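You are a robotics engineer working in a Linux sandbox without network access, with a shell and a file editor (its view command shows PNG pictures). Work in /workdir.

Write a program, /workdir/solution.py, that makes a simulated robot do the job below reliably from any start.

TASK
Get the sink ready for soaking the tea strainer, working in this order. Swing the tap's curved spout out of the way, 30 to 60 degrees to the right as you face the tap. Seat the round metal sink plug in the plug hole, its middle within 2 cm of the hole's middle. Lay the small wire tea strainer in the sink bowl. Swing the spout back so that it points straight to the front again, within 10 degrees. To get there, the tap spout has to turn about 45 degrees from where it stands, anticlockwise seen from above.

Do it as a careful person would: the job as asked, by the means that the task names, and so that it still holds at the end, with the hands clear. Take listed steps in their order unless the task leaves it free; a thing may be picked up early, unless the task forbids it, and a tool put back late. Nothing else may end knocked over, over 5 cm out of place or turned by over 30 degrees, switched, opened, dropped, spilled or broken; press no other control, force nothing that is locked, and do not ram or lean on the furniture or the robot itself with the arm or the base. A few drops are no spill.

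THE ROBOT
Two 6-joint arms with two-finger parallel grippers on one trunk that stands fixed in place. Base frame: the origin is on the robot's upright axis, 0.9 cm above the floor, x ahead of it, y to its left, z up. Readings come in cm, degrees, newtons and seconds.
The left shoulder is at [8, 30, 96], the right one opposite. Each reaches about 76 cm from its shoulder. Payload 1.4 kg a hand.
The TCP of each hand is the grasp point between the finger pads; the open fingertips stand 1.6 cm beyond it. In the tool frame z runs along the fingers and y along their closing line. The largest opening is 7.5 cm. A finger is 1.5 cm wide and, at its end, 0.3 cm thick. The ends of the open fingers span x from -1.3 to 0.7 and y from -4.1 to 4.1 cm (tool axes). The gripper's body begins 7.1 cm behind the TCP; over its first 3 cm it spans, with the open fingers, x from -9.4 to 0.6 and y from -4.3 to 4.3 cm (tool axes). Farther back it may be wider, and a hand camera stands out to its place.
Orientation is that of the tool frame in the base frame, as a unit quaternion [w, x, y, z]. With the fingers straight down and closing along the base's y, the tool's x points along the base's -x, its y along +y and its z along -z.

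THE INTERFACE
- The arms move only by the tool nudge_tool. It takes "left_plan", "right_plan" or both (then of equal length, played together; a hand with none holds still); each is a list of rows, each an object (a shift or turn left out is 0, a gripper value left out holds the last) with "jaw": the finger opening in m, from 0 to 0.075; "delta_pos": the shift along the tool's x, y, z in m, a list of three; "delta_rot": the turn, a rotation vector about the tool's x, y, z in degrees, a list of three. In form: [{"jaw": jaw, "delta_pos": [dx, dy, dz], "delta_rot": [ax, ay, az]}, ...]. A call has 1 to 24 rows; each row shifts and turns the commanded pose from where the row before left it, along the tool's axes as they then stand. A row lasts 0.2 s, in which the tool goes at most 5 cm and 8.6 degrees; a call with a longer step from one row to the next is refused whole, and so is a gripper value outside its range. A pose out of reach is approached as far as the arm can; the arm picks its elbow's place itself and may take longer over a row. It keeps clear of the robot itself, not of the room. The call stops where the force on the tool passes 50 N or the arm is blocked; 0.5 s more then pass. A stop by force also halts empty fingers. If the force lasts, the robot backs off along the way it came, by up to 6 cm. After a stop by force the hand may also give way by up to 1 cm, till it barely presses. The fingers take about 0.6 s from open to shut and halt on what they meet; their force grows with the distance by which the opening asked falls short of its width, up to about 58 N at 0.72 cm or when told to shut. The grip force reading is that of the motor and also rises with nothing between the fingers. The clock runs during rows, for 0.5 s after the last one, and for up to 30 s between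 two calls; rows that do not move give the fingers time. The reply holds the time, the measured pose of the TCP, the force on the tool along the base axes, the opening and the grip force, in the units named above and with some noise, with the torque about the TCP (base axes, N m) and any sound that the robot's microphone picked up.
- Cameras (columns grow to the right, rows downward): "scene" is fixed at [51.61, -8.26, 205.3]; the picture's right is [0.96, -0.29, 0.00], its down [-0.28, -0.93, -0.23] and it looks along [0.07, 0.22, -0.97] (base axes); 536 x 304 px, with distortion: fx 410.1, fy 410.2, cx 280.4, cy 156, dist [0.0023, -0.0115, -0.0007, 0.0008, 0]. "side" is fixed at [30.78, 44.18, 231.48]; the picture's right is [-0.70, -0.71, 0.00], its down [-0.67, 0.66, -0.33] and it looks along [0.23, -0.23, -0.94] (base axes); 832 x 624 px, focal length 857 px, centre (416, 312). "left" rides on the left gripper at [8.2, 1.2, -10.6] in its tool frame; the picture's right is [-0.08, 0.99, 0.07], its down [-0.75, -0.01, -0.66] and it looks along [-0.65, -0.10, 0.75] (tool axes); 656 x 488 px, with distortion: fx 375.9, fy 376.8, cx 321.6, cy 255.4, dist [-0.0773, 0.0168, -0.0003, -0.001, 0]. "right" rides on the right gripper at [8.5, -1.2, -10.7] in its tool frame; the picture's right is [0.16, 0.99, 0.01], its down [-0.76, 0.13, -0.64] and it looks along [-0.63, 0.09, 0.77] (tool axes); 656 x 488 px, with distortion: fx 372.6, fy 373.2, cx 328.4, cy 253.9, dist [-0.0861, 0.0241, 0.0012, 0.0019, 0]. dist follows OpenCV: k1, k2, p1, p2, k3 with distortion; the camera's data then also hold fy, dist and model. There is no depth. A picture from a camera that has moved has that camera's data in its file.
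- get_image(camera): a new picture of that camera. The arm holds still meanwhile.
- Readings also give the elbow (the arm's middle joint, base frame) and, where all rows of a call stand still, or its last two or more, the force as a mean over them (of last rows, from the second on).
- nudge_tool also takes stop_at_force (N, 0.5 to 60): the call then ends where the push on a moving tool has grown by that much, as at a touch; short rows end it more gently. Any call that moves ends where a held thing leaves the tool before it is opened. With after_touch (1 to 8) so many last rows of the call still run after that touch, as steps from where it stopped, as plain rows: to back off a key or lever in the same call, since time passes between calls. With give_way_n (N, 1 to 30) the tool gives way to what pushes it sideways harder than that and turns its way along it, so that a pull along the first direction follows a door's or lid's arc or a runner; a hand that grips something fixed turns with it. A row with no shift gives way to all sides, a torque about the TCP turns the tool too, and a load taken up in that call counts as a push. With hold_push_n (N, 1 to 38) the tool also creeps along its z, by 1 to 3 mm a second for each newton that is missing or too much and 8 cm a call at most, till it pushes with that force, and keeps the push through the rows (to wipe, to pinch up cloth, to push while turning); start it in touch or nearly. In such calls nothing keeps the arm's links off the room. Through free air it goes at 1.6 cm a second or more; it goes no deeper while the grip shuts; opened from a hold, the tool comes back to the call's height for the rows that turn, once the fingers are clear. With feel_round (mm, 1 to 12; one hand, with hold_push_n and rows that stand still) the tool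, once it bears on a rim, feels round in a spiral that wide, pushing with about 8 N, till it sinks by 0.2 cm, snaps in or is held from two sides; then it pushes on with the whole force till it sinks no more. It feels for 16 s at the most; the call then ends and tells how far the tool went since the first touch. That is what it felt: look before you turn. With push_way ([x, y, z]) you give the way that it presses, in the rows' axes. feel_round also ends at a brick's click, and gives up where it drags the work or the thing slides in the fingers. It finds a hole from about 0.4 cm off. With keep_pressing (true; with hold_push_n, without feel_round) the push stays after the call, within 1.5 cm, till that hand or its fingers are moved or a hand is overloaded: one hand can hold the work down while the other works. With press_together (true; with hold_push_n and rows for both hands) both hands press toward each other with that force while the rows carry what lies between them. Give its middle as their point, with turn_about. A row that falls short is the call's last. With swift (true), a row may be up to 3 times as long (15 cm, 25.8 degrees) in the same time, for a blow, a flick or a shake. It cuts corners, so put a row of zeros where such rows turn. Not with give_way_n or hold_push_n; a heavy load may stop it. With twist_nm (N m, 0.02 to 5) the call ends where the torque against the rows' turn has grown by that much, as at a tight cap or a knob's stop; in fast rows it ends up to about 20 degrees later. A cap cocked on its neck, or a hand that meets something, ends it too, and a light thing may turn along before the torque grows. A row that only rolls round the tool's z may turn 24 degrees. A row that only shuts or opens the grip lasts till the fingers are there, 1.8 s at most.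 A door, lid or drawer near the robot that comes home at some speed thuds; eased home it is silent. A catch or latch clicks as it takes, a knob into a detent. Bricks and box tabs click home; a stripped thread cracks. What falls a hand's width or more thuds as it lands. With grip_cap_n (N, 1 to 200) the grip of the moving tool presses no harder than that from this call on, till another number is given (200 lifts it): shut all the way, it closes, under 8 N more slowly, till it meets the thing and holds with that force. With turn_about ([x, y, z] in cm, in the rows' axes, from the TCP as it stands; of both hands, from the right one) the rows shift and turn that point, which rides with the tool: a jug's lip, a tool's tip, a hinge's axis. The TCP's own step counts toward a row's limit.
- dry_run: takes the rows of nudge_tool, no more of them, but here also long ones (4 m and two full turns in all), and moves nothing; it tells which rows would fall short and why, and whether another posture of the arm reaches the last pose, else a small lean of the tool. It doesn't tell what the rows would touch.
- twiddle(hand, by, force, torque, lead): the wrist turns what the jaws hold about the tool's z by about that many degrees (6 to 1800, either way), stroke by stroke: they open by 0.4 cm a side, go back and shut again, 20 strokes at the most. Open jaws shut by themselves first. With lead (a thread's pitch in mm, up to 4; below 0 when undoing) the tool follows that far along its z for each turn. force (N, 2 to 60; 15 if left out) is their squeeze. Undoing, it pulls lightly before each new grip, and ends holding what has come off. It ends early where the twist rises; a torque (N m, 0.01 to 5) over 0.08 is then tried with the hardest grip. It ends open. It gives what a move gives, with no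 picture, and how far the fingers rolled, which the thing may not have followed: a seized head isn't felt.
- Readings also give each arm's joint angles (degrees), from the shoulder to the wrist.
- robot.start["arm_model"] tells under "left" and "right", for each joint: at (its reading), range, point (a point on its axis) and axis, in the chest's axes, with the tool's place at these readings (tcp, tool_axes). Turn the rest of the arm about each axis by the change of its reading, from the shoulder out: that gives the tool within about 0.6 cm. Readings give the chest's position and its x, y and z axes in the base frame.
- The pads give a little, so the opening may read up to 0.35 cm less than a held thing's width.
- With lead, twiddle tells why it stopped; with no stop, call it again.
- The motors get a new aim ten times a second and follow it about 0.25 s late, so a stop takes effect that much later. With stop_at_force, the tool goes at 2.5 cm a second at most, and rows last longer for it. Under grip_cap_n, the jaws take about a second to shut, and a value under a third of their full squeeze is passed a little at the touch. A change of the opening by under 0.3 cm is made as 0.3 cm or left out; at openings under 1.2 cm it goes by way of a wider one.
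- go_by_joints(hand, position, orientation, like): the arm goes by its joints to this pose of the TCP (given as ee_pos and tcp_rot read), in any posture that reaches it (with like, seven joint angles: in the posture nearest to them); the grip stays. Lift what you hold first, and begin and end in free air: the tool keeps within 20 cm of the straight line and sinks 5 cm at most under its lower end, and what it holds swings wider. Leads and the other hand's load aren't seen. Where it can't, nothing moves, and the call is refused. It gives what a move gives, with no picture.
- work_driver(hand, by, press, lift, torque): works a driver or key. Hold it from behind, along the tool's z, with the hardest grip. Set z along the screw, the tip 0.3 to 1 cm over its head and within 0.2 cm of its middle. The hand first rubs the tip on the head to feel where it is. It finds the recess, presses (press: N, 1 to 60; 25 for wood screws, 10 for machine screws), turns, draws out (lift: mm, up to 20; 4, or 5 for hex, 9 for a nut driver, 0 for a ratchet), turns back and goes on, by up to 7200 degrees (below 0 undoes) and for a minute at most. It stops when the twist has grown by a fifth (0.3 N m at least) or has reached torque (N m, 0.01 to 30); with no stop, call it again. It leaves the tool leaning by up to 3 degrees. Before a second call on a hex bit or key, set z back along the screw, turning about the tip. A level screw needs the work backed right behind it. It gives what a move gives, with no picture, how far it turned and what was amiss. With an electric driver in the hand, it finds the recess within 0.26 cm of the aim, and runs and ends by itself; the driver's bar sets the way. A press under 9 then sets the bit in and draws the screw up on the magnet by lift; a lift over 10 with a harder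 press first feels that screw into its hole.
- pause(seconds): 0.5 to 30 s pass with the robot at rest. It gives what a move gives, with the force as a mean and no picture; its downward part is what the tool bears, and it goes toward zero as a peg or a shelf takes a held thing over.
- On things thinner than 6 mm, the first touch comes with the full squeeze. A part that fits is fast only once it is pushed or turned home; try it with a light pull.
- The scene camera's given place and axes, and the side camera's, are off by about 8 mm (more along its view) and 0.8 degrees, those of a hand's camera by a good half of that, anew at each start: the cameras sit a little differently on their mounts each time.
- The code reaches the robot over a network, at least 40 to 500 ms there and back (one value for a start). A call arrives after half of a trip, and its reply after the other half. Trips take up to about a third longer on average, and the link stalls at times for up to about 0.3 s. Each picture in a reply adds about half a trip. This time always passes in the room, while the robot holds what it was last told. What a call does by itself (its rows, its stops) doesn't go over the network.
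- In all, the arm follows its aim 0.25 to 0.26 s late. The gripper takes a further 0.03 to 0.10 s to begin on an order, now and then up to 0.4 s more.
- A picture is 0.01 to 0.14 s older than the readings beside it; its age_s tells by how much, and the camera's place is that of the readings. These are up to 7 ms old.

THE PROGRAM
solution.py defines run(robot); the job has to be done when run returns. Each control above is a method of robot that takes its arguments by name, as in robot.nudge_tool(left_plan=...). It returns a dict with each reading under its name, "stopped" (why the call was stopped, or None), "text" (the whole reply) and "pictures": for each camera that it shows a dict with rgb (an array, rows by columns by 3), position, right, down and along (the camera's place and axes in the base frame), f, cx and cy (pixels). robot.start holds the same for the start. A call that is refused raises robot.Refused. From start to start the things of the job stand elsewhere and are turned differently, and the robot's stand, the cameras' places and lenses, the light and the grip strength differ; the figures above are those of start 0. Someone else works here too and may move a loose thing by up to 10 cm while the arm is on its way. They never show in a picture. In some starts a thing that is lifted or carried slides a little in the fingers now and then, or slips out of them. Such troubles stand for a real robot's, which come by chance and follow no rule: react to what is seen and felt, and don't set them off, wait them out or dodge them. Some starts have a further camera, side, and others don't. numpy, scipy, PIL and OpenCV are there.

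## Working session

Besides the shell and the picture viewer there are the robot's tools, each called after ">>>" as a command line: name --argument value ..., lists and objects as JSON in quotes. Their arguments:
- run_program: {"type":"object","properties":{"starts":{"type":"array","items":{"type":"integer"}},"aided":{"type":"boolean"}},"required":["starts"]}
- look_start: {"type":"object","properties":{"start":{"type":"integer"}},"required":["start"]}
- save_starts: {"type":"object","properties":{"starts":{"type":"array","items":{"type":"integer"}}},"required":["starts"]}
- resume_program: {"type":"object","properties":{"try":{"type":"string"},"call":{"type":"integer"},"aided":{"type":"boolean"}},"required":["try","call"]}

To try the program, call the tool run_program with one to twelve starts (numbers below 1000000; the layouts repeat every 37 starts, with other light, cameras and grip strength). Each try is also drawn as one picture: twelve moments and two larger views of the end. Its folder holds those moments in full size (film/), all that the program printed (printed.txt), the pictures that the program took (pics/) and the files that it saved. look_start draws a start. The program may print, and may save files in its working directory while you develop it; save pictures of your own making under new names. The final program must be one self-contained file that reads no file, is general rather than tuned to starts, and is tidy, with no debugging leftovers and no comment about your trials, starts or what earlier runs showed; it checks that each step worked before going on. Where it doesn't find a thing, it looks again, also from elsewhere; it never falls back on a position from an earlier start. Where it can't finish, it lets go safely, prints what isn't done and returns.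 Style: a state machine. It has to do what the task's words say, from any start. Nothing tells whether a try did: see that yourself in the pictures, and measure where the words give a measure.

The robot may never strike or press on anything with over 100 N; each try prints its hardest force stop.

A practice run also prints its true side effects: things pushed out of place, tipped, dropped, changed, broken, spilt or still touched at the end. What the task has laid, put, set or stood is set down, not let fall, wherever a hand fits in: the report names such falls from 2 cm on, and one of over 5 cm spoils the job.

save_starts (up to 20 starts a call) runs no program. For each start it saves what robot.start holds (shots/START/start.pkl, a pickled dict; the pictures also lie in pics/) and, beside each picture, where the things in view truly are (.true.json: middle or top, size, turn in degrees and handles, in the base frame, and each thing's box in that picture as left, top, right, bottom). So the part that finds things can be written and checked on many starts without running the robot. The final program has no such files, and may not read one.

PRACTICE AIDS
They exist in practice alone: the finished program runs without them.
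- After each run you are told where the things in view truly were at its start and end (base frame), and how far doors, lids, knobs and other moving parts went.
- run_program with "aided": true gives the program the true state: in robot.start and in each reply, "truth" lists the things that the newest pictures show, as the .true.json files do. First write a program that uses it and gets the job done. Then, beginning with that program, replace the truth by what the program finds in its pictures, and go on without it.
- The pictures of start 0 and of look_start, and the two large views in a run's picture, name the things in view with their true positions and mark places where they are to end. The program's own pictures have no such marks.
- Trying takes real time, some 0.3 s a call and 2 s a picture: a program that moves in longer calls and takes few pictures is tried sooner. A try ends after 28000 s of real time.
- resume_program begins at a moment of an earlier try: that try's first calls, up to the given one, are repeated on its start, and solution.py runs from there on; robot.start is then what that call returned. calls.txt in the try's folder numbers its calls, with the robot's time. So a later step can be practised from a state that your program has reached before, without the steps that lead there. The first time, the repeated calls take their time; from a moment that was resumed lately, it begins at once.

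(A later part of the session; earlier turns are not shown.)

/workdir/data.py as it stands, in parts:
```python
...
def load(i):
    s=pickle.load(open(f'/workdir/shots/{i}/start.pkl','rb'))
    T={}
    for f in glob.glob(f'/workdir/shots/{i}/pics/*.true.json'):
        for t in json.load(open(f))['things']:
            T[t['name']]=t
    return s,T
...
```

```bash
cd /workdir && cat src/c_room.py src/d_arm.py
```

```text
# ---------------------------------------------------------------- the sink unit's shape
# Sink frame: origin in the middle of the bowl's floor, x toward the tap, y to the left, z up.

COUNTER, RIM = 17.0, 17.3
FRONT, BACK, LEFT_WALL = -31.5, 30.5, 42.5
HOLE = np.array([3.0, 0.0, 0.0])
TAP = np.array([23.5, 0.0, 0.0])
SPOUT_REACH, SPOUT_BEND, SPOUT_MOUTH, SPOUT_RADIUS = 19.0, 42.8, 37.4, 1.15


def box_distance(points, centre, half, corner=0.0):
    """Signed distance to a box with rounded corners, in as many dimensions as centre has."""
    over = np.abs(points[..., :len(centre)] - centre) - half + corner
    return np.linalg.norm(np.maximum(over, 0), axis=-1) + np.minimum(over.max(-1), 0) - corner


def spout_line(angle):
    """The middle line of the spout from its foot to its mouth, swung anticlockwise by angle."""
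    bend = np.linspace(0, np.pi, 25)
    rise, drop = np.linspace(27, SPOUT_BEND - 1, 12), np.linspace(SPOUT_BEND - 0.7, SPOUT_MOUTH, 8)
    out = np.r_[0 * rise, SPOUT_REACH / 2 * (1 - np.cos(bend)), 0 * drop + SPOUT_REACH]
    up = np.r_[rise, SPOUT_BEND + SPOUT_REACH / 2 * np.sin(bend), drop]
    return TAP + np.outer(out, turn(Z, angle) @ -X) + np.outer(up, Z)


def spout_distance(points, angle):
    local = (points - TAP) @ turn(Z, angle)
    out, side, up = -local[..., 0], local[..., 1], local[..., 2]
    arc = np.hypot(out - SPOUT_REACH / 2, up - SPOUT_BEND) - SPOUT_REACH / 2
    mouth = np.hypot(out - SPOUT_REACH, np.maximum(SPOUT_MOUTH - up, 0))
    return np.hypot(np.where(up > SPOUT_BEND, arc, mouth), side) - SPOUT_RADIUS - 0.2


def room_distance(points):
    """Distance to the counter, the bowl, the walls, the shelf and the tap's body with its lever."""
    x, y, z = points[..., 0], points[..., 1], points[..., 2]
    beside = np.maximum(-box_distance(points, (0, 0), (17.8, 22.3), 5), FRONT - x)
    above = z - np.where(np.abs(y) < 27.5, RIM, COUNTER)
    top = np.hypot(np.maximum(beside, 0), np.maximum(above, 0)) + np.minimum(np.maximum(beside, above), 0)
    floor = np.maximum(z, FRONT - 4 - x)
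    column = np.hypot(np.hypot(x - TAP[0], y), np.maximum(z - SPOUT_BEND, 0)) - 2.5
    lever = box_distance(points, (TAP[0], -4, 25), (2.5, 4, 9))
    shelf = box_distance(points, (20, -80, 76), (12, 60, 16))
    return np.min([top, floor, column, lever, shelf, BACK - x, LEFT_WALL - y], 0)


def arm_spheres(kin):
    """Spheres that cover the arm in the model's posture: rows of link, x, y, z, radius."""
    _, shoulder, elbow, wrist = kin.points[:4]
    across, rows = kin.axes[1], []
    centre = carry(kin.tool, kin.centre_in_tool)
    tube = turn(across, np.arctan2(6, 24.5)) @ unit(wrist - elbow)
    motor = unit(kin.points[4] - centre)
    rows += [(1, *(shoulder + share * (elbow - shoulder)), 4.0) for share in (0.5, 0.67, 0.84, 1)]
    for side in (-1.2, 1.2):
        rows += [(2, *(wrist - back * tube + side * across), 3.0) for back in (0, 4, 8, 12, 16, 20)]
    rows += [(3, *(centre + out * motor), 3.5) for out in (4, 7)]
    rows += [(3, *((centre + wrist) / 2), 3.8), (4, *centre, 3.2)]
    hand = [(-4.4, 0, -13, 3.0), (-4.4, 0, -10, 3.0)]
    hand += [(x, y, z, 1.2) for x, y, z in grid((-8.4, -4.4, -0.4), (-3.4, 3.4), (-9, -6.8))]
    rows += [(5, *carry(kin.tool, row[:3]), row[3]) for row in hand]
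    return np.array(rows)


def camera_spheres(camera):
    """The hand camera and its stalk in the tool frame: rows of x, y, z, radius."""
    cube = camera[:3, 3] - 2.0 * camera[:3, 2]
    root = np.array([-2.0, 0.0, cube[2]])
    return np.array([(*cube, 1.8)] + [(*(root + share * (cube - root)), 0.8) for share in (0.3, 0.5, 0.7)])


def finger_spheres(opening):
    shape = ((-0.2, 0.15, 1.2, 0.4), (-0.1, 0.3, -1.2, 0.7), (-2.5, 0.3, -1.2, 0.5), (-4.0, 0.7, -3.0, 0.8),
             (-0.4, 1.3, -5.3, 1.2), (-5.5, 1.3, -5.3, 1.2))
    return np.array([(x, side * (opening / 2 + y), z, r) for x, y, z, r in shape for side in (-1, 1)])


# ---------------------------------------------------------------- moving

class Setback(Exception):
    """A step did not work out and may be tried again."""


class World:
    """What is known of the room: the sink's frame, the spout's angle and spheres round loose things."""

    def __init__(self):
        self.sink = None
        self.spout = 0.0
        self.loose = {}

    def distance(self, points, ignore=()):
        distance = room_distance(points)
        if "spout" not in ignore:
            distance = np.minimum(distance, spout_distance(points, self.spout))
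        for name, spheres in self.loose.items():
            if name not in ignore:
                for sphere in spheres:
                    distance = np.minimum(distance, np.linalg.norm(points - sphere[:3], axis=-1) - sphere[3])
        return distance


class Arm:
    """One arm. All poses are in the sink frame."""

    def __init__(self, robot, side, world):
        self.robot, self.side, self.world = robot, side, world
        self.kin = Kinematics(robot.start["arm_model"][side], np.array(robot.start["chest position"]))
        self.read(robot.start)
        self.commanded = self.measured
        self.jaw = self.opening
        self.lens = View(robot.start["pictures"][side])
        self.camera = inverse(self.measured) @ self.lens.frame
        self.body = arm_spheres(self.kin)
        self.error = np.eye(4)
        self.random = np.random.default_rng(0)

    def read(self, reply):
        w, x, y, z = reply[self.side + "_tcp_rot"]
        self.measured = pose(Rotation.from_quat([x, y, z, w]).as_matrix(), reply[self.side + "_ee_pos"])
        self.joints = np.radians(reply[self.side + "_joint angles"])[Kinematics.USED]
        self.opening = reply[self.side + "_width"]
        self.force = np.array(reply[self.side + "_ft_force"])
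        self.reply = reply

    @property
    def tool(self):
        return inverse(self.world.sink) @ self.measured @ self.error

    def in_base(self, tools):
        return self.world.sink @ tools @ inverse(self.error)

    def solve(self, tools):
        return self.kin.solve(self.in_base(tools))

    def spheres(self, joints, fingers=True):
        hand = camera_spheres(self.camera)
        if fingers:
            hand = np.r_[hand, finger_spheres(self.opening)]
        rows = np.r_[self.body, np.c_[np.full(len(hand), 5), carry(self.kin.tool, hand[:, :3]), hand[:, 3]]]
        links = (inverse(self.world.sink) @ self.kin.links(joints))[:, :, :3]
        points = np.empty((len(links), len(rows), 3))
        for link in range(1, 6):
            on = rows[:, 0] == link
            points[:, on] = (links[:, link] @ np.c_[rows[on, 1:4], np.ones(on.sum())].T).transpose(0, 2, 1)
        return points, rows[:, 4]

    def clearance(self, joints, ignore=(), fingers=True):
        points, radii = self.spheres(joints, fingers)
        return (self.world.distance(points, ignore) - radii).min(1)

    def route(self, goal, margin=2.5, ignore=()):
        """Postures that lead from here to the goal through free air."""
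        ends = np.array([self.joints, goal])
        end_tools = self.kin.forward(ends)
        end_room = self.clearance(ends, ignore)

        def free(joints):
            away = np.linalg.norm(self.kin.forward(joints)[:, None, :3, 3] - end_tools[:, :3, 3], axis=2)
            return self.clearance(joints, ignore) >= np.minimum(margin, (end_room - 0.3 + 0.15 * away).min(1))

        near = np.repeat(end_tools, 500, 0)
        swings = Rotation.from_rotvec(self.random.normal(0, 0.35, (len(near), 3))).as_matrix()
        shifts = self.random.uniform((-14, -10, 0), (8, 10, 26), (len(near), 3))
        vias, room = self.kin.solve(pose(swings @ near[:, :3, :3], near[:, :3, 3] + shifts))
        vias = self.random.permutation(vias[room > 0.08])
        nodes = np.r_[ends, vias[free(vias)][:120]]
        cost = np.linalg.norm((nodes[:, None] - nodes) * [5, 4, 3, 2, 2, 1], axis=2) + 0.3
        for _ in range(2500):
            total, before = csgraph.dijkstra(cost, indices=1, return_predecessors=True)
            if not np.isfinite(total[0]):
                break
            way, node = [], 0
            while node != 1:
                step = before[node]
                count = int(np.abs(nodes[step] - nodes[node]).max() / 0.025) + 2
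                leg = np.linspace(nodes[node], nodes[step], count)
                if not free(leg).all():
                    cost[node, step] = cost[step, node] = np.inf
                    break
                way.append(leg[1:])
                node = step
            else:
                return np.concatenate(way)
        raise Setback(f"no free way for the {self.side} arm")

    def play(self, aims, jaw=None, rest=1, **options):
        """Runs the tool through poses of the base frame; tells whether it got through unstopped."""
        rows, last = [], self.commanded
        for aim in list(aims) + [aims[-1]] * rest:
            far, angle = gap(last, aim)
            count = max(1, int(np.ceil(max(far / 4.5, angle / 8))))
            for step in between(last, aim, np.arange(1, count + 1) / count):
                delta = inverse(last) @ step
                rows.append(({"delta_pos": (delta[:3, 3] / 100).tolist(),
                              "delta_rot": np.degrees(rotvec(delta[:3, :3])).tolist()}, step))
                last = step
        if jaw is not None:
            self.jaw = jaw
            rows[0][0]["jaw"] = jaw / 100
        for first in range(0, len(rows), 24):
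            plan, steps = zip(*rows[first:first + 24])
            reply = self.robot.nudge_tool(**{self.side + "_plan": list(plan)}, **options)
            self.read(reply)
            self.commanded = steps[-1]
            if reply["stopped"] or "commanded pose is now" in reply["text"]:
                self.commanded = self.measured
                return False
        return True

    def line(self, goal, pace=2.0, **options):
        goal = self.in_base(goal)
        far, angle = gap(self.commanded, goal)
        count = max(1, int(np.ceil(max(far / pace, angle / (2.5 * pace)))))
        return self.play(between(self.commanded, goal, np.arange(1, count + 1) / count), **options)

    def travel(self, goal, pace=3.5, margin=2.5, ignore=(), **options):
        joints, room = self.solve(goal)
        if room[0] < 0:
            raise Setback(f"the {self.side} arm does not reach")
        way = self.kin.forward(self.route(joints[0], margin, ignore))
        aims, last = [], self.commanded
        for step, following in zip(way[:-1], way[1:]):
            far, angle = gap(last, following)
            if far > pace or angle > 2.2 * pace:
                aims.append(step)
                last = step
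        return self.play(aims + [way[-1]], **options)

    def attitudes(self, point, pitches, sides=(0,), rolls=(0,)):
        """Tool rotations for work at a point: pitched out from straight down, leaned sideways, rolled."""
        ahead = point - carry(inverse(self.world.sink), self.kin.foot)
        pitch, side, roll = np.radians(grid(pitches, sides, rolls)).T
        heading = turn(Z, np.arctan2(ahead[1], ahead[0]))
        return heading @ turn(Y, -pitch) @ np.diag([-1.0, 1, -1]) @ turn(X, side) @ turn(Z, roll)

    def viewpoint(self, points, distance, steep=1.0, avoid=()):
        """A tool pose from which the hand camera shows the points from about that far, away from earlier eyes."""
        middle = points.mean(0)
        ahead = carry(self.world.sink, middle) - self.kin.foot
        yaw = self.kin.at[0] + (np.arctan2(ahead[1], ahead[0]) - self.kin.heading) * self.kin.axes[0, 2]
        centre = np.array([yaw, 0.3, 1.2, 0.8, np.pi / 2, 0])
        joints = centre + self.random.uniform(-1, 1, (40000, 6)) * (0.7, 0.9, 0.8, 0.65, 0.8, 1.6)
        tools = inverse(self.world.sink) @ self.kin.forward(joints) @ self.error
        cameras = tools @ self.camera
        sight = middle - cameras[:, :3, 3]
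        far = np.linalg.norm(sight, axis=1)
        local = (points - cameras[:, None, :3, 3]) @ cameras[:, :3, :3]
        covered = np.pad(hand_mask(self.lens, self.camera, self.jaw)[1:-1, 1:-1], 1, constant_values=True)
        freedom = np.float32(np.minimum(ndimage.distance_transform_edt(~covered) / 30, 1))
        shown = sample(freedom, self.lens.project(local, np.eye(4)))
        scores = (-2 * np.abs(np.log(far / distance)) - steep * sight[:, 2] / far
                  - 0.15 * np.abs(joints - self.joints).sum(1) - 0.15 * np.abs(joints - centre)[:, 4:].sum(1))
        for eye in avoid:
            scores -= 0.3 * np.maximum(10 - np.linalg.norm(cameras[:, :3, 3] - eye, axis=1), 0)
        best = np.argsort(-scores - 6 * shown.mean(1))[:2500]
        best = best[self.clearance(joints[best]) > 3.5]
        if not len(best):
            raise Setback(f"no viewpoint for the {self.side} hand")
        scores = [scores[k] + 6 * (shown[k] * in_sight(points, cameras[k, :3, 3])).mean() for k in best]
        return tools[best[np.argmax(scores)]]
```

```bash
cd /workdir && cat src/e_find.py src/x_common.py src/x2.py dev.py data.py showlog.py t3.py
```

```text
# ---------------------------------------------------------------- finding the fingers and the sink

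def best_apart(trials, scores, apart, count):
    """Indices of the best trials that differ from one another by at least apart in some parameter."""
    order, chosen = np.argsort(-scores)[:20000], []
    while len(order) and len(chosen) < count:
        chosen.append(order[0])
        order = order[(np.abs(trials[order] - trials[order[0]]) >= apart).any(1)]
    return chosen


def finger_outline(opening):
    edges = (((0.5, 0.29, 1.5), (0.6, 0.71, -1.2), 18), ((0.6, 0.71, -1.2), (0.6, 1.87, -4.0), 18),
             ((-1.06, 0.0, 1.2), (-4.55, 0.16, -3.0), 24), ((0.5, 0.03, 1.62), (0.5, 0.22, 1.62), 4))
    return strokes(*[(np.linspace(*edge) + (0, opening / 2, 0)) * (1, side, 1) for side in (-1, 1) for edge in edges])


def hand_mask(view, camera, opening):
    """Where the gripper covers its own camera's picture."""
    finger = np.array([(0.6, 0, 1.7), (0.6, 0.3, 1.7), (-1.1, 0, 1.3), (-6.5, 0.1, -4.5), (0.6, 2.3, -4.8),
                       (0.6, 2.3, -7.0), (-6.5, 2.3, -7.0), (-6.5, 0, -7.0)]) + (0, opening / 2, 0)
    mask = np.zeros((view.height, view.width), np.uint8)
    for part in (finger, finger * (1, -1, 1), grid((0.6, -9), (-4.6, 4.6), (-5.9, -11))):
        cv2.fillConvexPoly(mask, cv2.convexHull(np.int32(view.project(part, camera))), 1)
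    return cv2.dilate(mask, np.ones((9, 9), np.uint8)) > 0


def fit_camera(picture, camera, opening):
    """The hand camera's place in the tool frame, corrected by where the open fingers show; and the fit's score."""
    view = View(picture)
    view.frame = camera
    edges, outline = Edges(view), finger_outline(opening)
    shifts = grid(np.arange(-1.2, 1.21, 0.08), np.arange(-1.2, 1.21, 0.16), np.arange(-2, 2.1, 0.25)) @ camera[:3, :3].T
    scores = edges.match(outline[::2], pose(pos=shifts), 1.5)
    fits = [small_pose(edges.settle(outline, small_pose, [0.5] * 3 + [0.004] * 3, np.r_[shifts[k], 0, 0, 0]))
            for k in best_apart(shifts, scores, 0.3, 6)]
    scores = edges.match(outline, np.array(fits))
    return inverse(fits[scores.argmax()]) @ camera, scores.max()


def rounded_box(centre, half, corner, height, step=0.25):
    points = []
    for k, signs in enumerate(((1, 1), (-1, 1), (-1, -1), (1, -1), (1, 1))):
        middle = np.r_[np.add(centre, np.subtract(half, corner) * signs), 0]
        points.append(circle(corner, height, 16, middle, (k * np.pi / 2, (k + 1) * np.pi / 2)))
    points = np.concatenate(points)[:65]
    run = np.r_[0, np.cumsum(np.linalg.norm(np.diff(points, axis=0), axis=1))]
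    return np.stack([np.interp(np.arange(0, run[-1], step), run, column) for column in points.T], 1)


def in_sight(points, eye):
    """Which points the counter doesn't hide from eye."""
    if eye[2] <= RIM:
        return (points[..., 2] < COUNTER) & (box_distance(eye, (0, 0), (18.2, 22.7), 5) < 0)
    share = np.maximum(RIM - points[..., 2:3], 0) / (eye[2] - np.minimum(points[..., 2:3], RIM))
    at_rim = points[..., :3] + share * (eye - points[..., :3])
    return (points[..., 2] > COUNTER - 0.6) | (box_distance(at_rim, (0, 0), (18.2, 22.7), 5) < -0.3)


SP = np.array([3.0, 25.5, 27.0, 2.0, 17.1, 18.2, 22.7, 5.0, 17.0, 17.6, 22.1, 4.5, 0.3, 4.5, 3.05, 2.1, 0.1, 30.5, 1.1, 2.1])


def sink_outline(eye):
    lines = [rounded_box((SP[0], 0), SP[1:3], SP[3], SP[4]), rounded_box((0, 0), SP[5:7], SP[7], SP[8]),
             rounded_box((0, 0), SP[9:11], SP[11], SP[12]),
             np.linspace((SP[17], -60, COUNTER), (SP[17], 40, COUNTER), 100),
             *[circle(radius, SP[16], centre=HOLE) for radius in SP[13:16]],
             *tube_sides(np.linspace(TAP + 27 * Z, TAP + 38 * Z, 30), SP[18], eye),
             *tube_sides(np.linspace(TAP + 18.5 * Z, TAP + 25 * Z, 20), SP[19], eye)]
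    outline = strokes(*lines)
    return outline[in_sight(outline, eye)]


def speckle_contrast(edges, frames, soft):
    """How much more speckled the counter round the sink shows than the steel rim, for each of the sink's frames."""
    stone = rounded_box((3, 0), (26.7, 28.7), 2, COUNTER, 3)
    steel = (3, 0, 0) + (stone - (3, 0, 0)) * (0.89, 0.88, 1)
    pairs = np.stack([stone, steel])
    maps = np.dstack([blur(edges.speckle * edges.open, soft) / (blur(edges.open, soft) + 1e-3), edges.open])
    scores = []
    for part in np.array_split(frames, 1 + len(frames) // 1000):
        points = pairs @ part[:, None, :3, :3].transpose(0, 1, 3, 2) + part[:, None, None, :3, 3]
        found = sample(maps, edges.view.project(points))
        scores.append(((found[:, 0, :, 0] - found[:, 1, :, 0]) * (found[..., 1].min(1) > 0.99)).mean(1))
    return np.concatenate(scores)


def level_pose(x, y, z, yaw):
    return pose(turn(Z, yaw), np.stack(np.broadcast_arrays(x, y, z), -1))


def find_sink(view):
    """The sink's frame from a fixed camera, searched all over the robot's reach; and the fit's score."""
    edges = Edges(view)
    usual_floor = 91.0 - COUNTER
    trials = grid(np.arange(10, 85, 2), np.arange(-95, 96, 2), [usual_floor], np.radians(np.arange(-72, 73, 4)))
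    facing = trials[:, 0] * np.cos(trials[:, 3]) + trials[:, 1] * np.sin(trials[:, 3])
    trials = trials[(facing > 45) & (facing < 95)]
    frames = level_pose(*trials.T)
    rims = strokes(rounded_box((3, 0), (25.5, 27), 2, RIM, 5), rounded_box((0, 0), (18.2, 22.7), 5, COUNTER, 4))
    scores = speckle_contrast(edges, frames, 1.5) + edges.match(rims, frames, 2.5)
    fits = [fit_sink(edges, frames[k], frames[k] @ pose(pos=COUNTER * Z), (2, 2, 1.5, 0.01, 0.01, 0.04), 3)
            for k in best_apart(trials, scores, (5, 5, 1, 0.12), 10)]
    return max(fits, key=lambda fit: fit[1])


def fit_sink(edges, rough, about, spread, width=20):
    """Refines a rough frame of the sink by small shifts and turns about the frame about."""
    def place(six):
        return about @ small_pose(six) @ inverse(about) @ rough

    outline = edges.shown(sink_outline(carry(inverse(rough), edges.view.frame[:3, 3])), rough, 4)
    six, score = edges.search(outline, place, spread, width=width,
                              bonus=lambda frames, soft: speckle_contrast(edges, frames, soft))
    return place(six), score

import pickle
np.set_printoptions(precision=2,suppress=True,linewidth=200)
class Exp:
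    def __init__(s,robot):
        s.r=robot; s.log=[]; s.T={}; s.tr(robot.start)
        o=np.array(s.T['sink bowl inside']['top']); d=np.array(s.T['tap spout']['pivot'])-o
        s.w=World(); s.w.sink=s.S=pose(turn(Z,np.arctan2(d[1],d[0])),o)
        s.L=Arm(robot,'left',s.w); s.R=Arm(robot,'right',s.w)
    def tr(s,rep):
        for x in rep.get('truth') or []: s.T[x['name']]=x
    def loc(s,p): return carry(inverse(s.S),p)
    def at(s,a,p,tilt,side=0,roll=0,ignore=()):
        p=np.array(p,float); ts=np.arange(-10,110,2); P=pose(a.attitudes(p,ts,[side],[roll]),p)
        q,room=a.solve(P); ok=(room>0.06)&(q[:,2]>0.3); ok&=a.clearance(q,ignore,False)>0.8
        assert ok.any(),p
        k=np.argmin(np.where(ok,abs(ts-tilt),1e3)); print('  tilt',ts[k],end=' '); return P[k]
    def say(s,a,t=''):
        print(t,a.side[0],a.tool[:3,3],'err',a.measured[:3,3]-a.commanded[:3,3],'dq',np.degrees(a.joints-a.kin.solve(a.commanded)[0][0]),'F',a.force,'w',a.opening,a.reply[a.side+'_finger_force'],a.reply['stopped'],a.reply['time'],[l for l in a.reply['text'].split('\n') if not l.startswith(('left','right','time','chest'))])
    def go(s,a,*args,ignore=(),**kw):
        a.travel(s.at(a,*args,ignore=ignore),ignore=ignore,**kw); s.say(a,'go')
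    def pic(s,c,tag=''):
        rep=s.r.get_image(camera=c); s.tr(rep); a=s.R if c=='right' else s.L
        s.log.append(dict(cam=c,tag=tag,pic=rep['pictures'][c],tool=a.measured,q=a.joints,w=a.opening,T=dict(s.T),S=s.S))
    def save(s):
        pickle.dump(s.log,open('log.pkl','wb'))
def run(robot):
    e=Exp(robot)
    try: main(e)
    finally: e.save()

def main(e):
    def nearest(p): return min((e.L,e.R),key=lambda a:np.linalg.norm(e.loc(a.kin.foot)[:2]-p[:2]))
    def look(a,pts,d,steep,tag,avoid=()):
        try:
            a.travel(a.viewpoint(pts,d,steep,avoid)); e.pic(a.side,tag)
        except Setback as x: print(tag,x)
        return (a.tool@a.camera)[:3,3]
    def near(a,p,tag,jaw=None):
        P=pose(a.attitudes(p,np.arange(0,80,4),np.arange(-40,41,10),np.arange(-100,101,20)),p); g=grid(np.arange(0,80,4),np.arange(-40,41,10),np.arange(-100,101,20))
        q,room=a.solve(P); ok=(room>.06)&(q[:,2]>.3)&(a.clearance(q,('str',),False)>2)
        if not ok.any(): print('no',tag); return
        try:
            a.travel(P[np.argmin(np.where(ok,abs(g)@[1,1,.4],1e9))],jaw=jaw,ignore=('str',)); e.pic(a.side,tag)
        except Setback as x: print(tag,x)
    e.w.loose['bottle']=np.array([(20,-43,z,6.) for z in (22,32)])
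    st=lambda:e.loc(e.T['tea strainer']['centre']); pl=lambda:e.loc(e.T['plug']['handles'][0])
    e.w.loose['str']=np.array([(*st(),7.)])
    if 'sponge' in e.T: e.w.loose['sp']=np.array([(*e.loc(e.T['sponge']['centre']),4.)])
    A=nearest(HOLE)
    sink=np.r_[rounded_box((0,0),(18,22),5,17,10),grid((-2,14),(-15,0,15),(0,))]
    look(A,sink,45,1,'sink')
    look(A,np.r_[spout_line(0)[::4],grid((18,),(-20,-10,0,10,20),(0,17)),grid((10,),(-25,25),(17,))],35,0,'spout')
    look(A,grid((-13,0,13),(-17,0,17),(0,)),35,1,'floor')
    look(A,pl()+circle(5,-2,8),24,1,'plug')
    near(A,pl()+[0,0,4],'plugnear',4.5)
    near(A,HOLE+[0,0,6],'holenear',7.5)
    B=nearest(st())
    if B is not A: A.travel(e.at(A,(-28,12,36),25))
    look(B,grid((-18,-3,12),(-26,-38,-50),(18,)),32,2,'counter')
    look(B,st()+circle(9,0,8),22,2,'str')
    near(B,st()+[0,0,5],'strnear',5)
import sys,glob,pickle,time
exec(''.join(open(f).read() for f in sorted(glob.glob('/workdir/src/[a-w]_*.py'))))
from data import load,sinkframe
from mont import montage
np.set_printoptions(precision=2,suppress=True,linewidth=200)
def toolof(s,h):
    return pose(Rotation.from_quat(s[h+'_tcp_rot'],scalar_first=True).as_matrix(),s[h+'_ee_pos'])
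def draw(v,sets,k=1,box=None,gamma=1):
    im=v.rgb[:,:,::-1]; im=(255*(im/255.)**gamma).astype(np.uint8)
    x0,y0=0,0
    if box is not None:
        x0,y0,x1,y1=[int(b) for b in box]
        im=cv2.warpAffine(im,np.float32([[1,0,-x0],[0,1,-y0]]),(x1-x0,y1-y0))
    im=cv2.resize(im,None,fx=k,fy=k,interpolation=cv2.INTER_CUBIC)
    for pts,col in sets:
        for u in v.project(np.asarray(pts)[:,:3]):
            cv2.circle(im,tuple(np.round(((u-[x0,y0]+.5)*k-.5)*4).astype(int).tolist()),3,col,-1,16,2)
    return im
def runlog(name):
    return pickle.load(open(sorted(glob.glob('/workdir/runs/*'+name+'*'))[-1]+'/log.pkl','rb'))
import pickle, json, glob, numpy as np
def load(i):
    s=pickle.load(open(f'/workdir/shots/{i}/start.pkl','rb'))
    T={}
    for f in glob.glob(f'/workdir/shots/{i}/pics/*.true.json'):
        for t in json.load(open(f))['things']:
            T[t['name']]=t
    return s,T
def sinkframe(T):
    o=np.array(T['sink bowl inside']['top']); d=np.array(T['tap spout']['pivot'])-o; a=np.arctan2(d[1],d[0])
    S=np.eye(4); S[:2,:2]=[[np.cos(a),-np.sin(a)],[np.sin(a),np.cos(a)]]; S[:3,3]=o
    return S
import sys,pickle,cv2,glob
from mont import montage
d=sorted(glob.glob('runs/*'+sys.argv[1]))[-1]; L=pickle.load(open(d+'/log.pkl','rb'))
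idx=eval(sys.argv[2]) if len(sys.argv)>2 else range(len(L))
idx=[i for i in idx if i<len(L)]
cols=int(sys.argv[3]) if len(sys.argv)>3 else 3
cv2.imwrite('tmp/m.png',montage([L[i]['pic']['rgb'][:,:,::-1] for i in idx],cols,min(656,1968//cols),[f"{i} {L[i]['tag']}" for i in idx])); print(d,len(L))
from dev import *
L=runlog('004'); s,T=load(13); ims=[]
for h in('left','right'):
    c0=inverse(toolof(s,h))@View(s['pictures'][h]).frame
    cam,sc=fit_camera(s['pictures'][h],c0,7.5); print(cam[:3,3]-c0[:3,3],sc)
    K=Kinematics(s['arm_model'][h],np.array(s['chest position']))
    for n,l in enumerate(L):
        if l['cam']!=h: continue
        if l['w']>7: c,sc=fit_camera(l['pic'],c0,l['w']); print(c[:3,3]-cam[:3,3],'%.2f'%sc,end=' ')
        v=View(l['pic']); tool=inverse(l['S'])@l['tool']; v.frame=tool@cam
        e=Edges(v,hand_mask(v,cam,l['w'])); t=time.time()
        F,sc=fit_sink(e,np.eye(4),v.frame,[1.2]*3+[.05]*3)
        true=inverse(F)@tool
        print(n,'%.2f %.1fs'%(sc,time.time()-t),true[:3,3]-tool[:3,3],np.degrees(rotvec(tool[:3,:3].T@true[:3,:3])),np.degrees(K.solve(l['S']@true)[0][0]-l['q']))
        im=draw(v,[(moved(F,e.shown(sink_outline(carry(inverse(F),v.frame[:3,3])),F,6)),(0,0,255))]); im[e.open==0]//=2; ims.append(im)
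cv2.imwrite('tmp/m.png',montage([ims[k] for k in (0,2,3,5,6,11)],3))
```

```bash
cd /workdir && python showlog.py start111 "range(9)" 3; cat mont.py
```

```text
runs/005_start111 9
import sys, cv2, numpy as np
def montage(ims, cols, w=None, labels=None):
    w = w or max(i.shape[1] for i in ims)
    ims=[cv2.resize(i,(w,int(i.shape[0]*w/i.shape[1])),interpolation=cv2.INTER_AREA if w<i.shape[1] else cv2.INTER_CUBIC) for i in ims]
    h=max(i.shape[0] for i in ims)
    rows=(len(ims)+cols-1)//cols
    out=np.zeros((rows*h,cols*w,3),np.uint8)
    for k,i in enumerate(ims):
        if i.ndim==2: i=cv2.cvtColor(i,cv2.COLOR_GRAY2BGR)
        i=i.copy()
        if labels: cv2.putText(i,str(labels[k]),(5,20),0,0.6,(0,0,255),2)
        r,c=divmod(k,cols); out[r*h:r*h+i.shape[0],c*w:c*w+w]=i
    return out
if __name__=='__main__':
    out,cols,w=sys.argv[1],int(sys.argv[2]),int(sys.argv[3])
    fs=sys.argv[4:]
    cv2.imwrite(out,montage([cv2.imread(f) for f in fs],cols,w,[f[-24:] for f in fs]))
```

View /workdir/tmp/m.png

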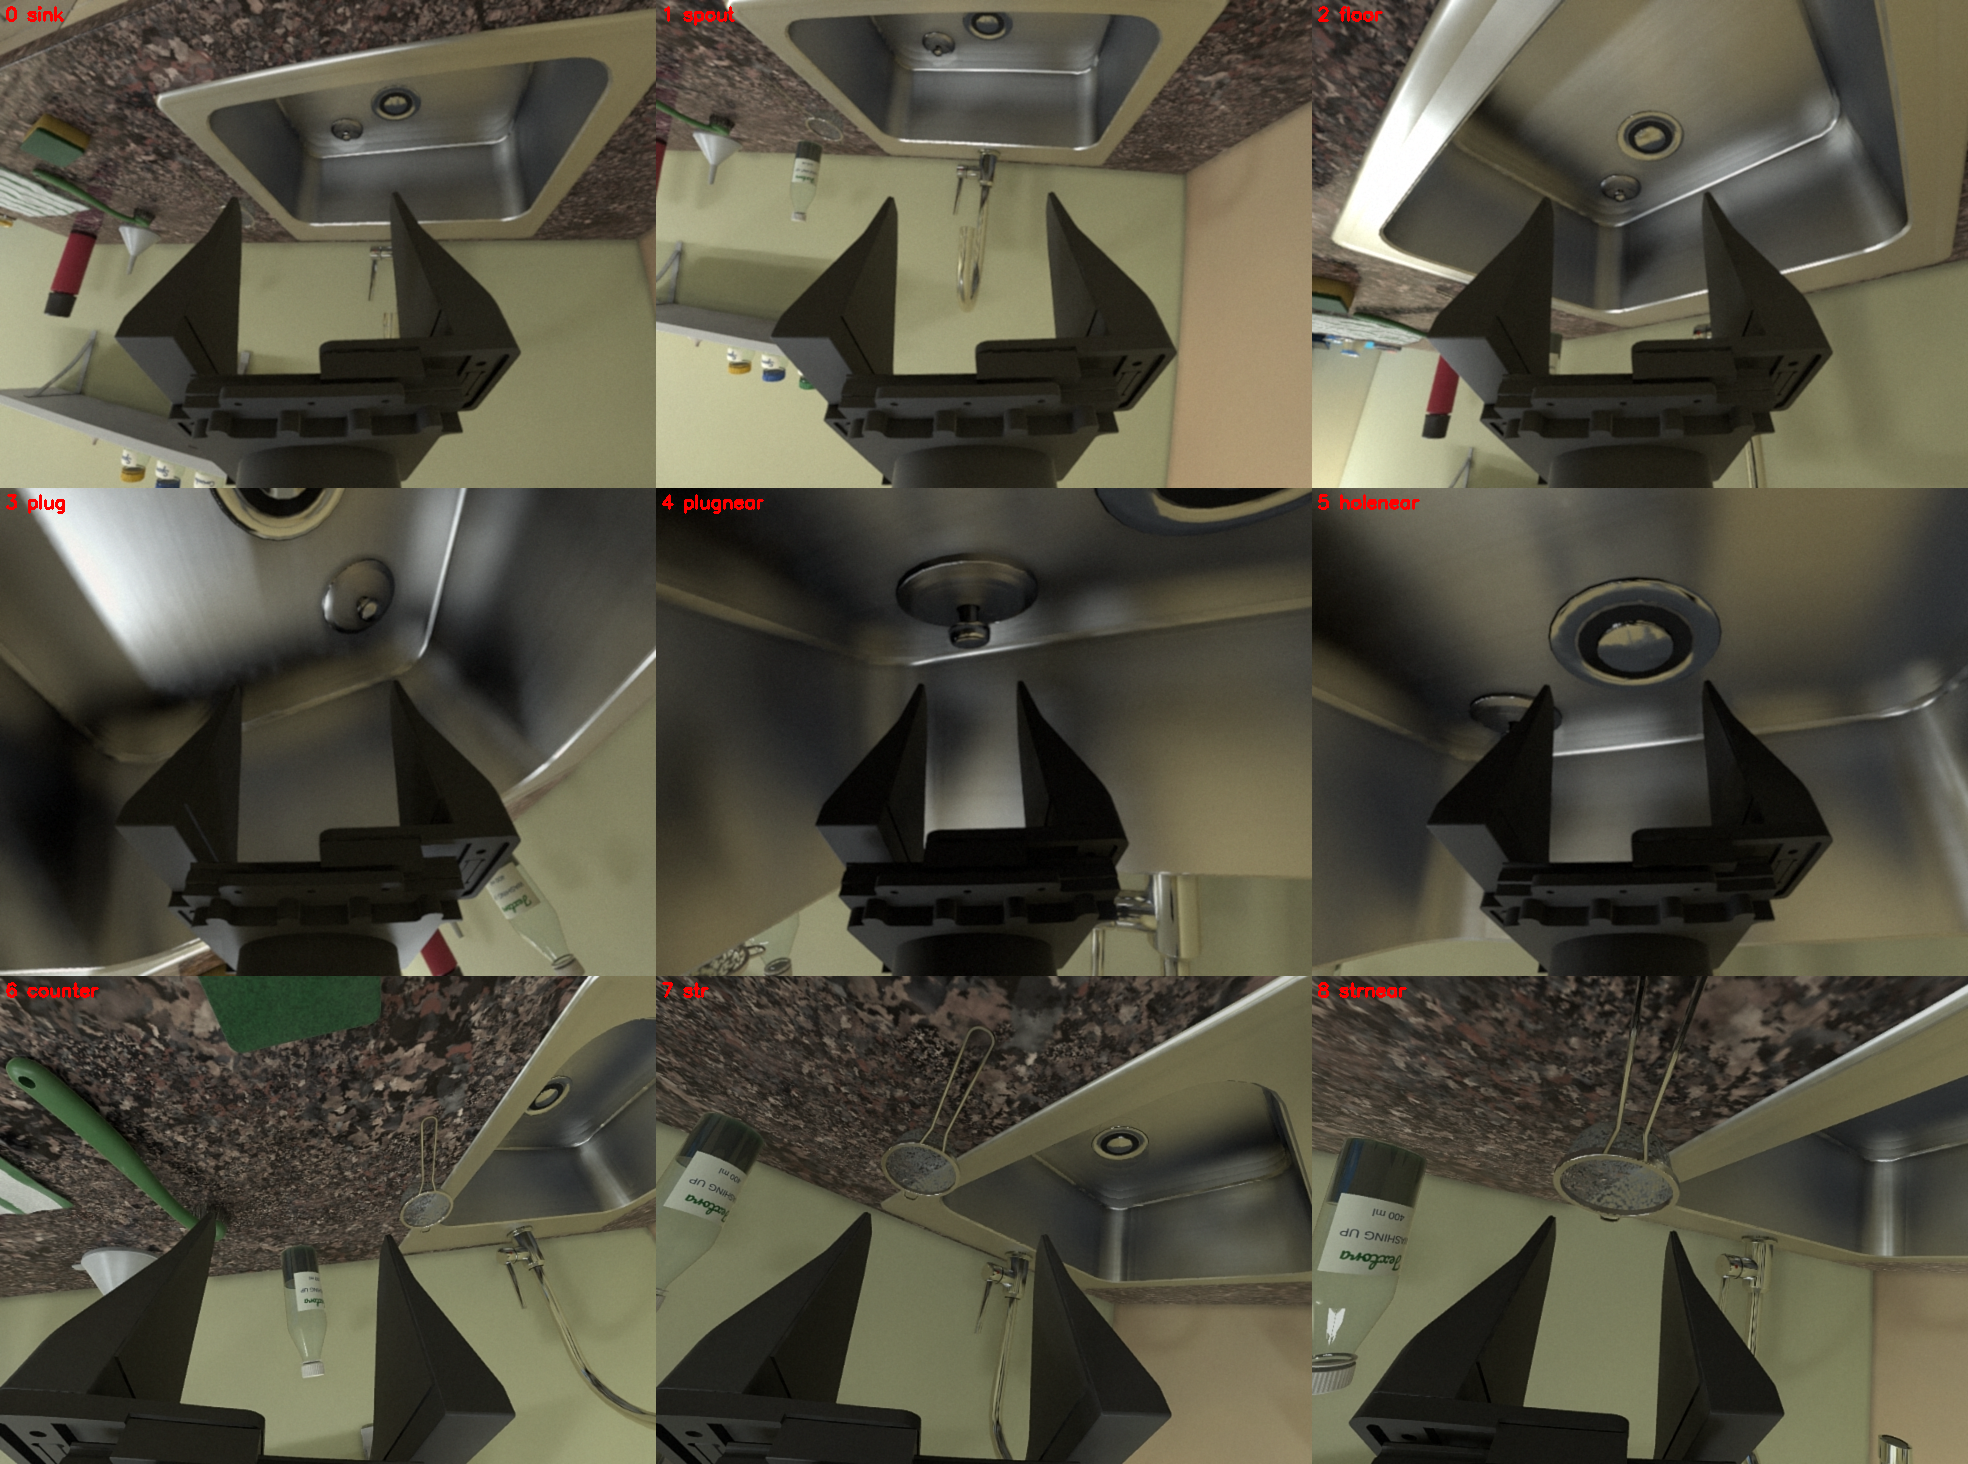

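```bash
cd /workdir && ls runs/005_start111 runs/005_start111/pics | head -40; cat runs/005_start111/pics/000_left.json; cat runs/005_start111/calls.txt | head -30; python - <<'E'
import pickle
L=pickle.load(open('/workdir/runs/005_start111/log.pkl','rb'))
print({k:v for k,v in L[0]['pic'].items() if k!='rgb'})
for k,v in L[-1]['T'].items(): print(v)
E
```

```text
runs/005_start111:
calls.txt
film
film.png
log.pkl
pics
printed.txt
solution.py

runs/005_start111/pics:
000_left.json
000_left.png
000_right.json
000_right.png
000_scene.json
000_scene.png
000_side.json
000_side.png
002_left.json
002_left.png
004_left.json
004_left.png
007_left.json
007_left.png
009_left.json
009_left.png
012_left.json
012_left.png
014_left.json
014_left.png
018_right.json
018_right.png
021_right.json
021_right.png
023_right.json
023_right.png
{"position": [22.53, 30.55, 113.65], "right": [0.0175, 0.9997, 0.0184], "down": [0.7496, -0.0253, 0.6614], "along": [0.6616, 0.0021, -0.7498], "f": 316.8, "cx": 327.8, "cy": 239.3, "fy": 316.7, "dist": [-0.0882, 0.0154, 0.001, 0.0018, 0], "model": "radial", "age_s": 0.124}1 2.3 s nudge_tool
2 2.4 s get_image
3 4.0 s nudge_tool
4 4.1 s get_image
5 7.1 s nudge_tool
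6 7.2 s get_image
7 10.6 s nudge_tool
8 10.6 s get_image
9 13.7 s nudge_tool
10 13.7 s get_image
11 15.4 s nudge_tool
12 15.4 s get_image
13 20.1 s nudge_tool
14 23.4 s nudge_tool
15 23.5 s get_image
16 25.9 s nudge_tool
17 26.0 s get_image
18 27.6 s nudge_tool
19 27.7 s get_image
{'position': array([ 20.08,  25.41, 116.48]), 'right': array([ 0.2074,  0.9709, -0.1197]), 'down': array([0.322 , 0.0478, 0.9455]), 'along': array([ 0.9238, -0.2346, -0.3026]), 'f': 316.8, 'cx': 327.8, 'cy': 239.3, 'fy': 316.7, 'dist': array([-0.0882,  0.0154,  0.001 ,  0.0018,  0.    ]), 'model': 'radial', 'age_s': 0.106}
{'name': 'tap spout', 'centre': [77.9, 24.0, 117.3], 'handles': [[66.7, 23.5, 113.7]], 'moves': 'turns', 'axis': [0.0, 0.0, 1.0], 'pivot': [85.7, 24.3, 99.4], 'now': 0.0, 'shut_open': [0.0, 60.0]}
{'name': 'plug', 'centre': [70.9, 13.2, 74.5], 'size': [6.8, 6.8, 2.7], 'yaw': -78.0, 'tilt': 0, 'foot_top_z': [73.1, 75.8], 'handles': [[70.9, 13.2, 75.4]]}
{'name': 'kitchen sink plug hole', 'top': [65.2, 23.5, 73.1], 'size': [2.4, 2.4], 'yaw': -88.0}
{'name': 'tea strainer', 'centre': [64.6, -8.2, 92.5], 'size': [18.4, 6.5, 4.7], 'yaw': 19.0, 'tilt': 0, 'foot_top_z': [90.1, 94.8], 'handles': [[60.8, -9.5, 91.5]]}
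{'name': 'sink bowl inside', 'top': [62.2, 23.3, 73.1], 'size': [43.6, 34.6], 'yaw': -88.0}
{'name': 'sponge', 'centre': [44.1, -25.6, 91.7], 'corners': [[48.3, -29.0, 90.4], [45.6, -20.5, 90.4], [39.9, -22.3, 90.4], [42.6, -30.8, 91.8]], 'top_z': 93.3}
{'name': 'dish cloth', 'centre': [55.4, -65.0, 90.2], 'corners': [[71.6, -78.5, 90.2], [68.5, -48.4, 90.2], [38.2, -50.9, 90.2], [41.3, -81.1, 90.2]], 'top_z': 90.3, 'own_corners': [[38.2, -50.9, 90.2], [41.3, -81.1, 90.2], [71.6, -78.5, 90.2], [68.5, -48.4, 90.2]], 'lies_open': 1.0}
{'name': 'dish brush', 'centre': [62.7, -38.2, 92.1], 'size': [25.0, 5.0, 3.9], 'yaw': 24.0, 'tilt': 0, 'foot_top_z': [90.1, 94.0], 'handles': [[56.7, -40.9, 91.4]]}
{'name': 'top sink unit drawer', 'centre': [58.5, -54.9, 77.8], 'handles': [[34.1, -55.9, 79.6]], 'moves': 'slides', 'axis': [-1.0, -0.04, 0.0], 'now': 0.0, 'shut_open': [0.0, 47.5]}
{'name': 'tap lever', 'centre': [85.9, 18.3, 97.3], 'handles': [[86.0, 17.8, 103.9]], 'moves': 'turns', 'axis': [0.04, -1.0, 0.0], 'pivot': [85.9, 19.7, 95.4], 'now': 0.0, 'shut_open': [0.0, 40.0]}
{'name': 'washing-up liquid bottle', 'centre': [86.7, -22.1, 100.0], 'size': [6.2, 6.2, 19.8], 'yaw': -128.0, 'tilt': 0, 'foot_top_z': [90.1, 109.9]}
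{'name': 'bottle cap', 'centre': [86.7, -22.1, 109.5], 'size': [3.3, 3.3, 1.6], 'yaw': -128.0, 'tilt': 0, 'foot_top_z': [108.7, 110.3]}
```

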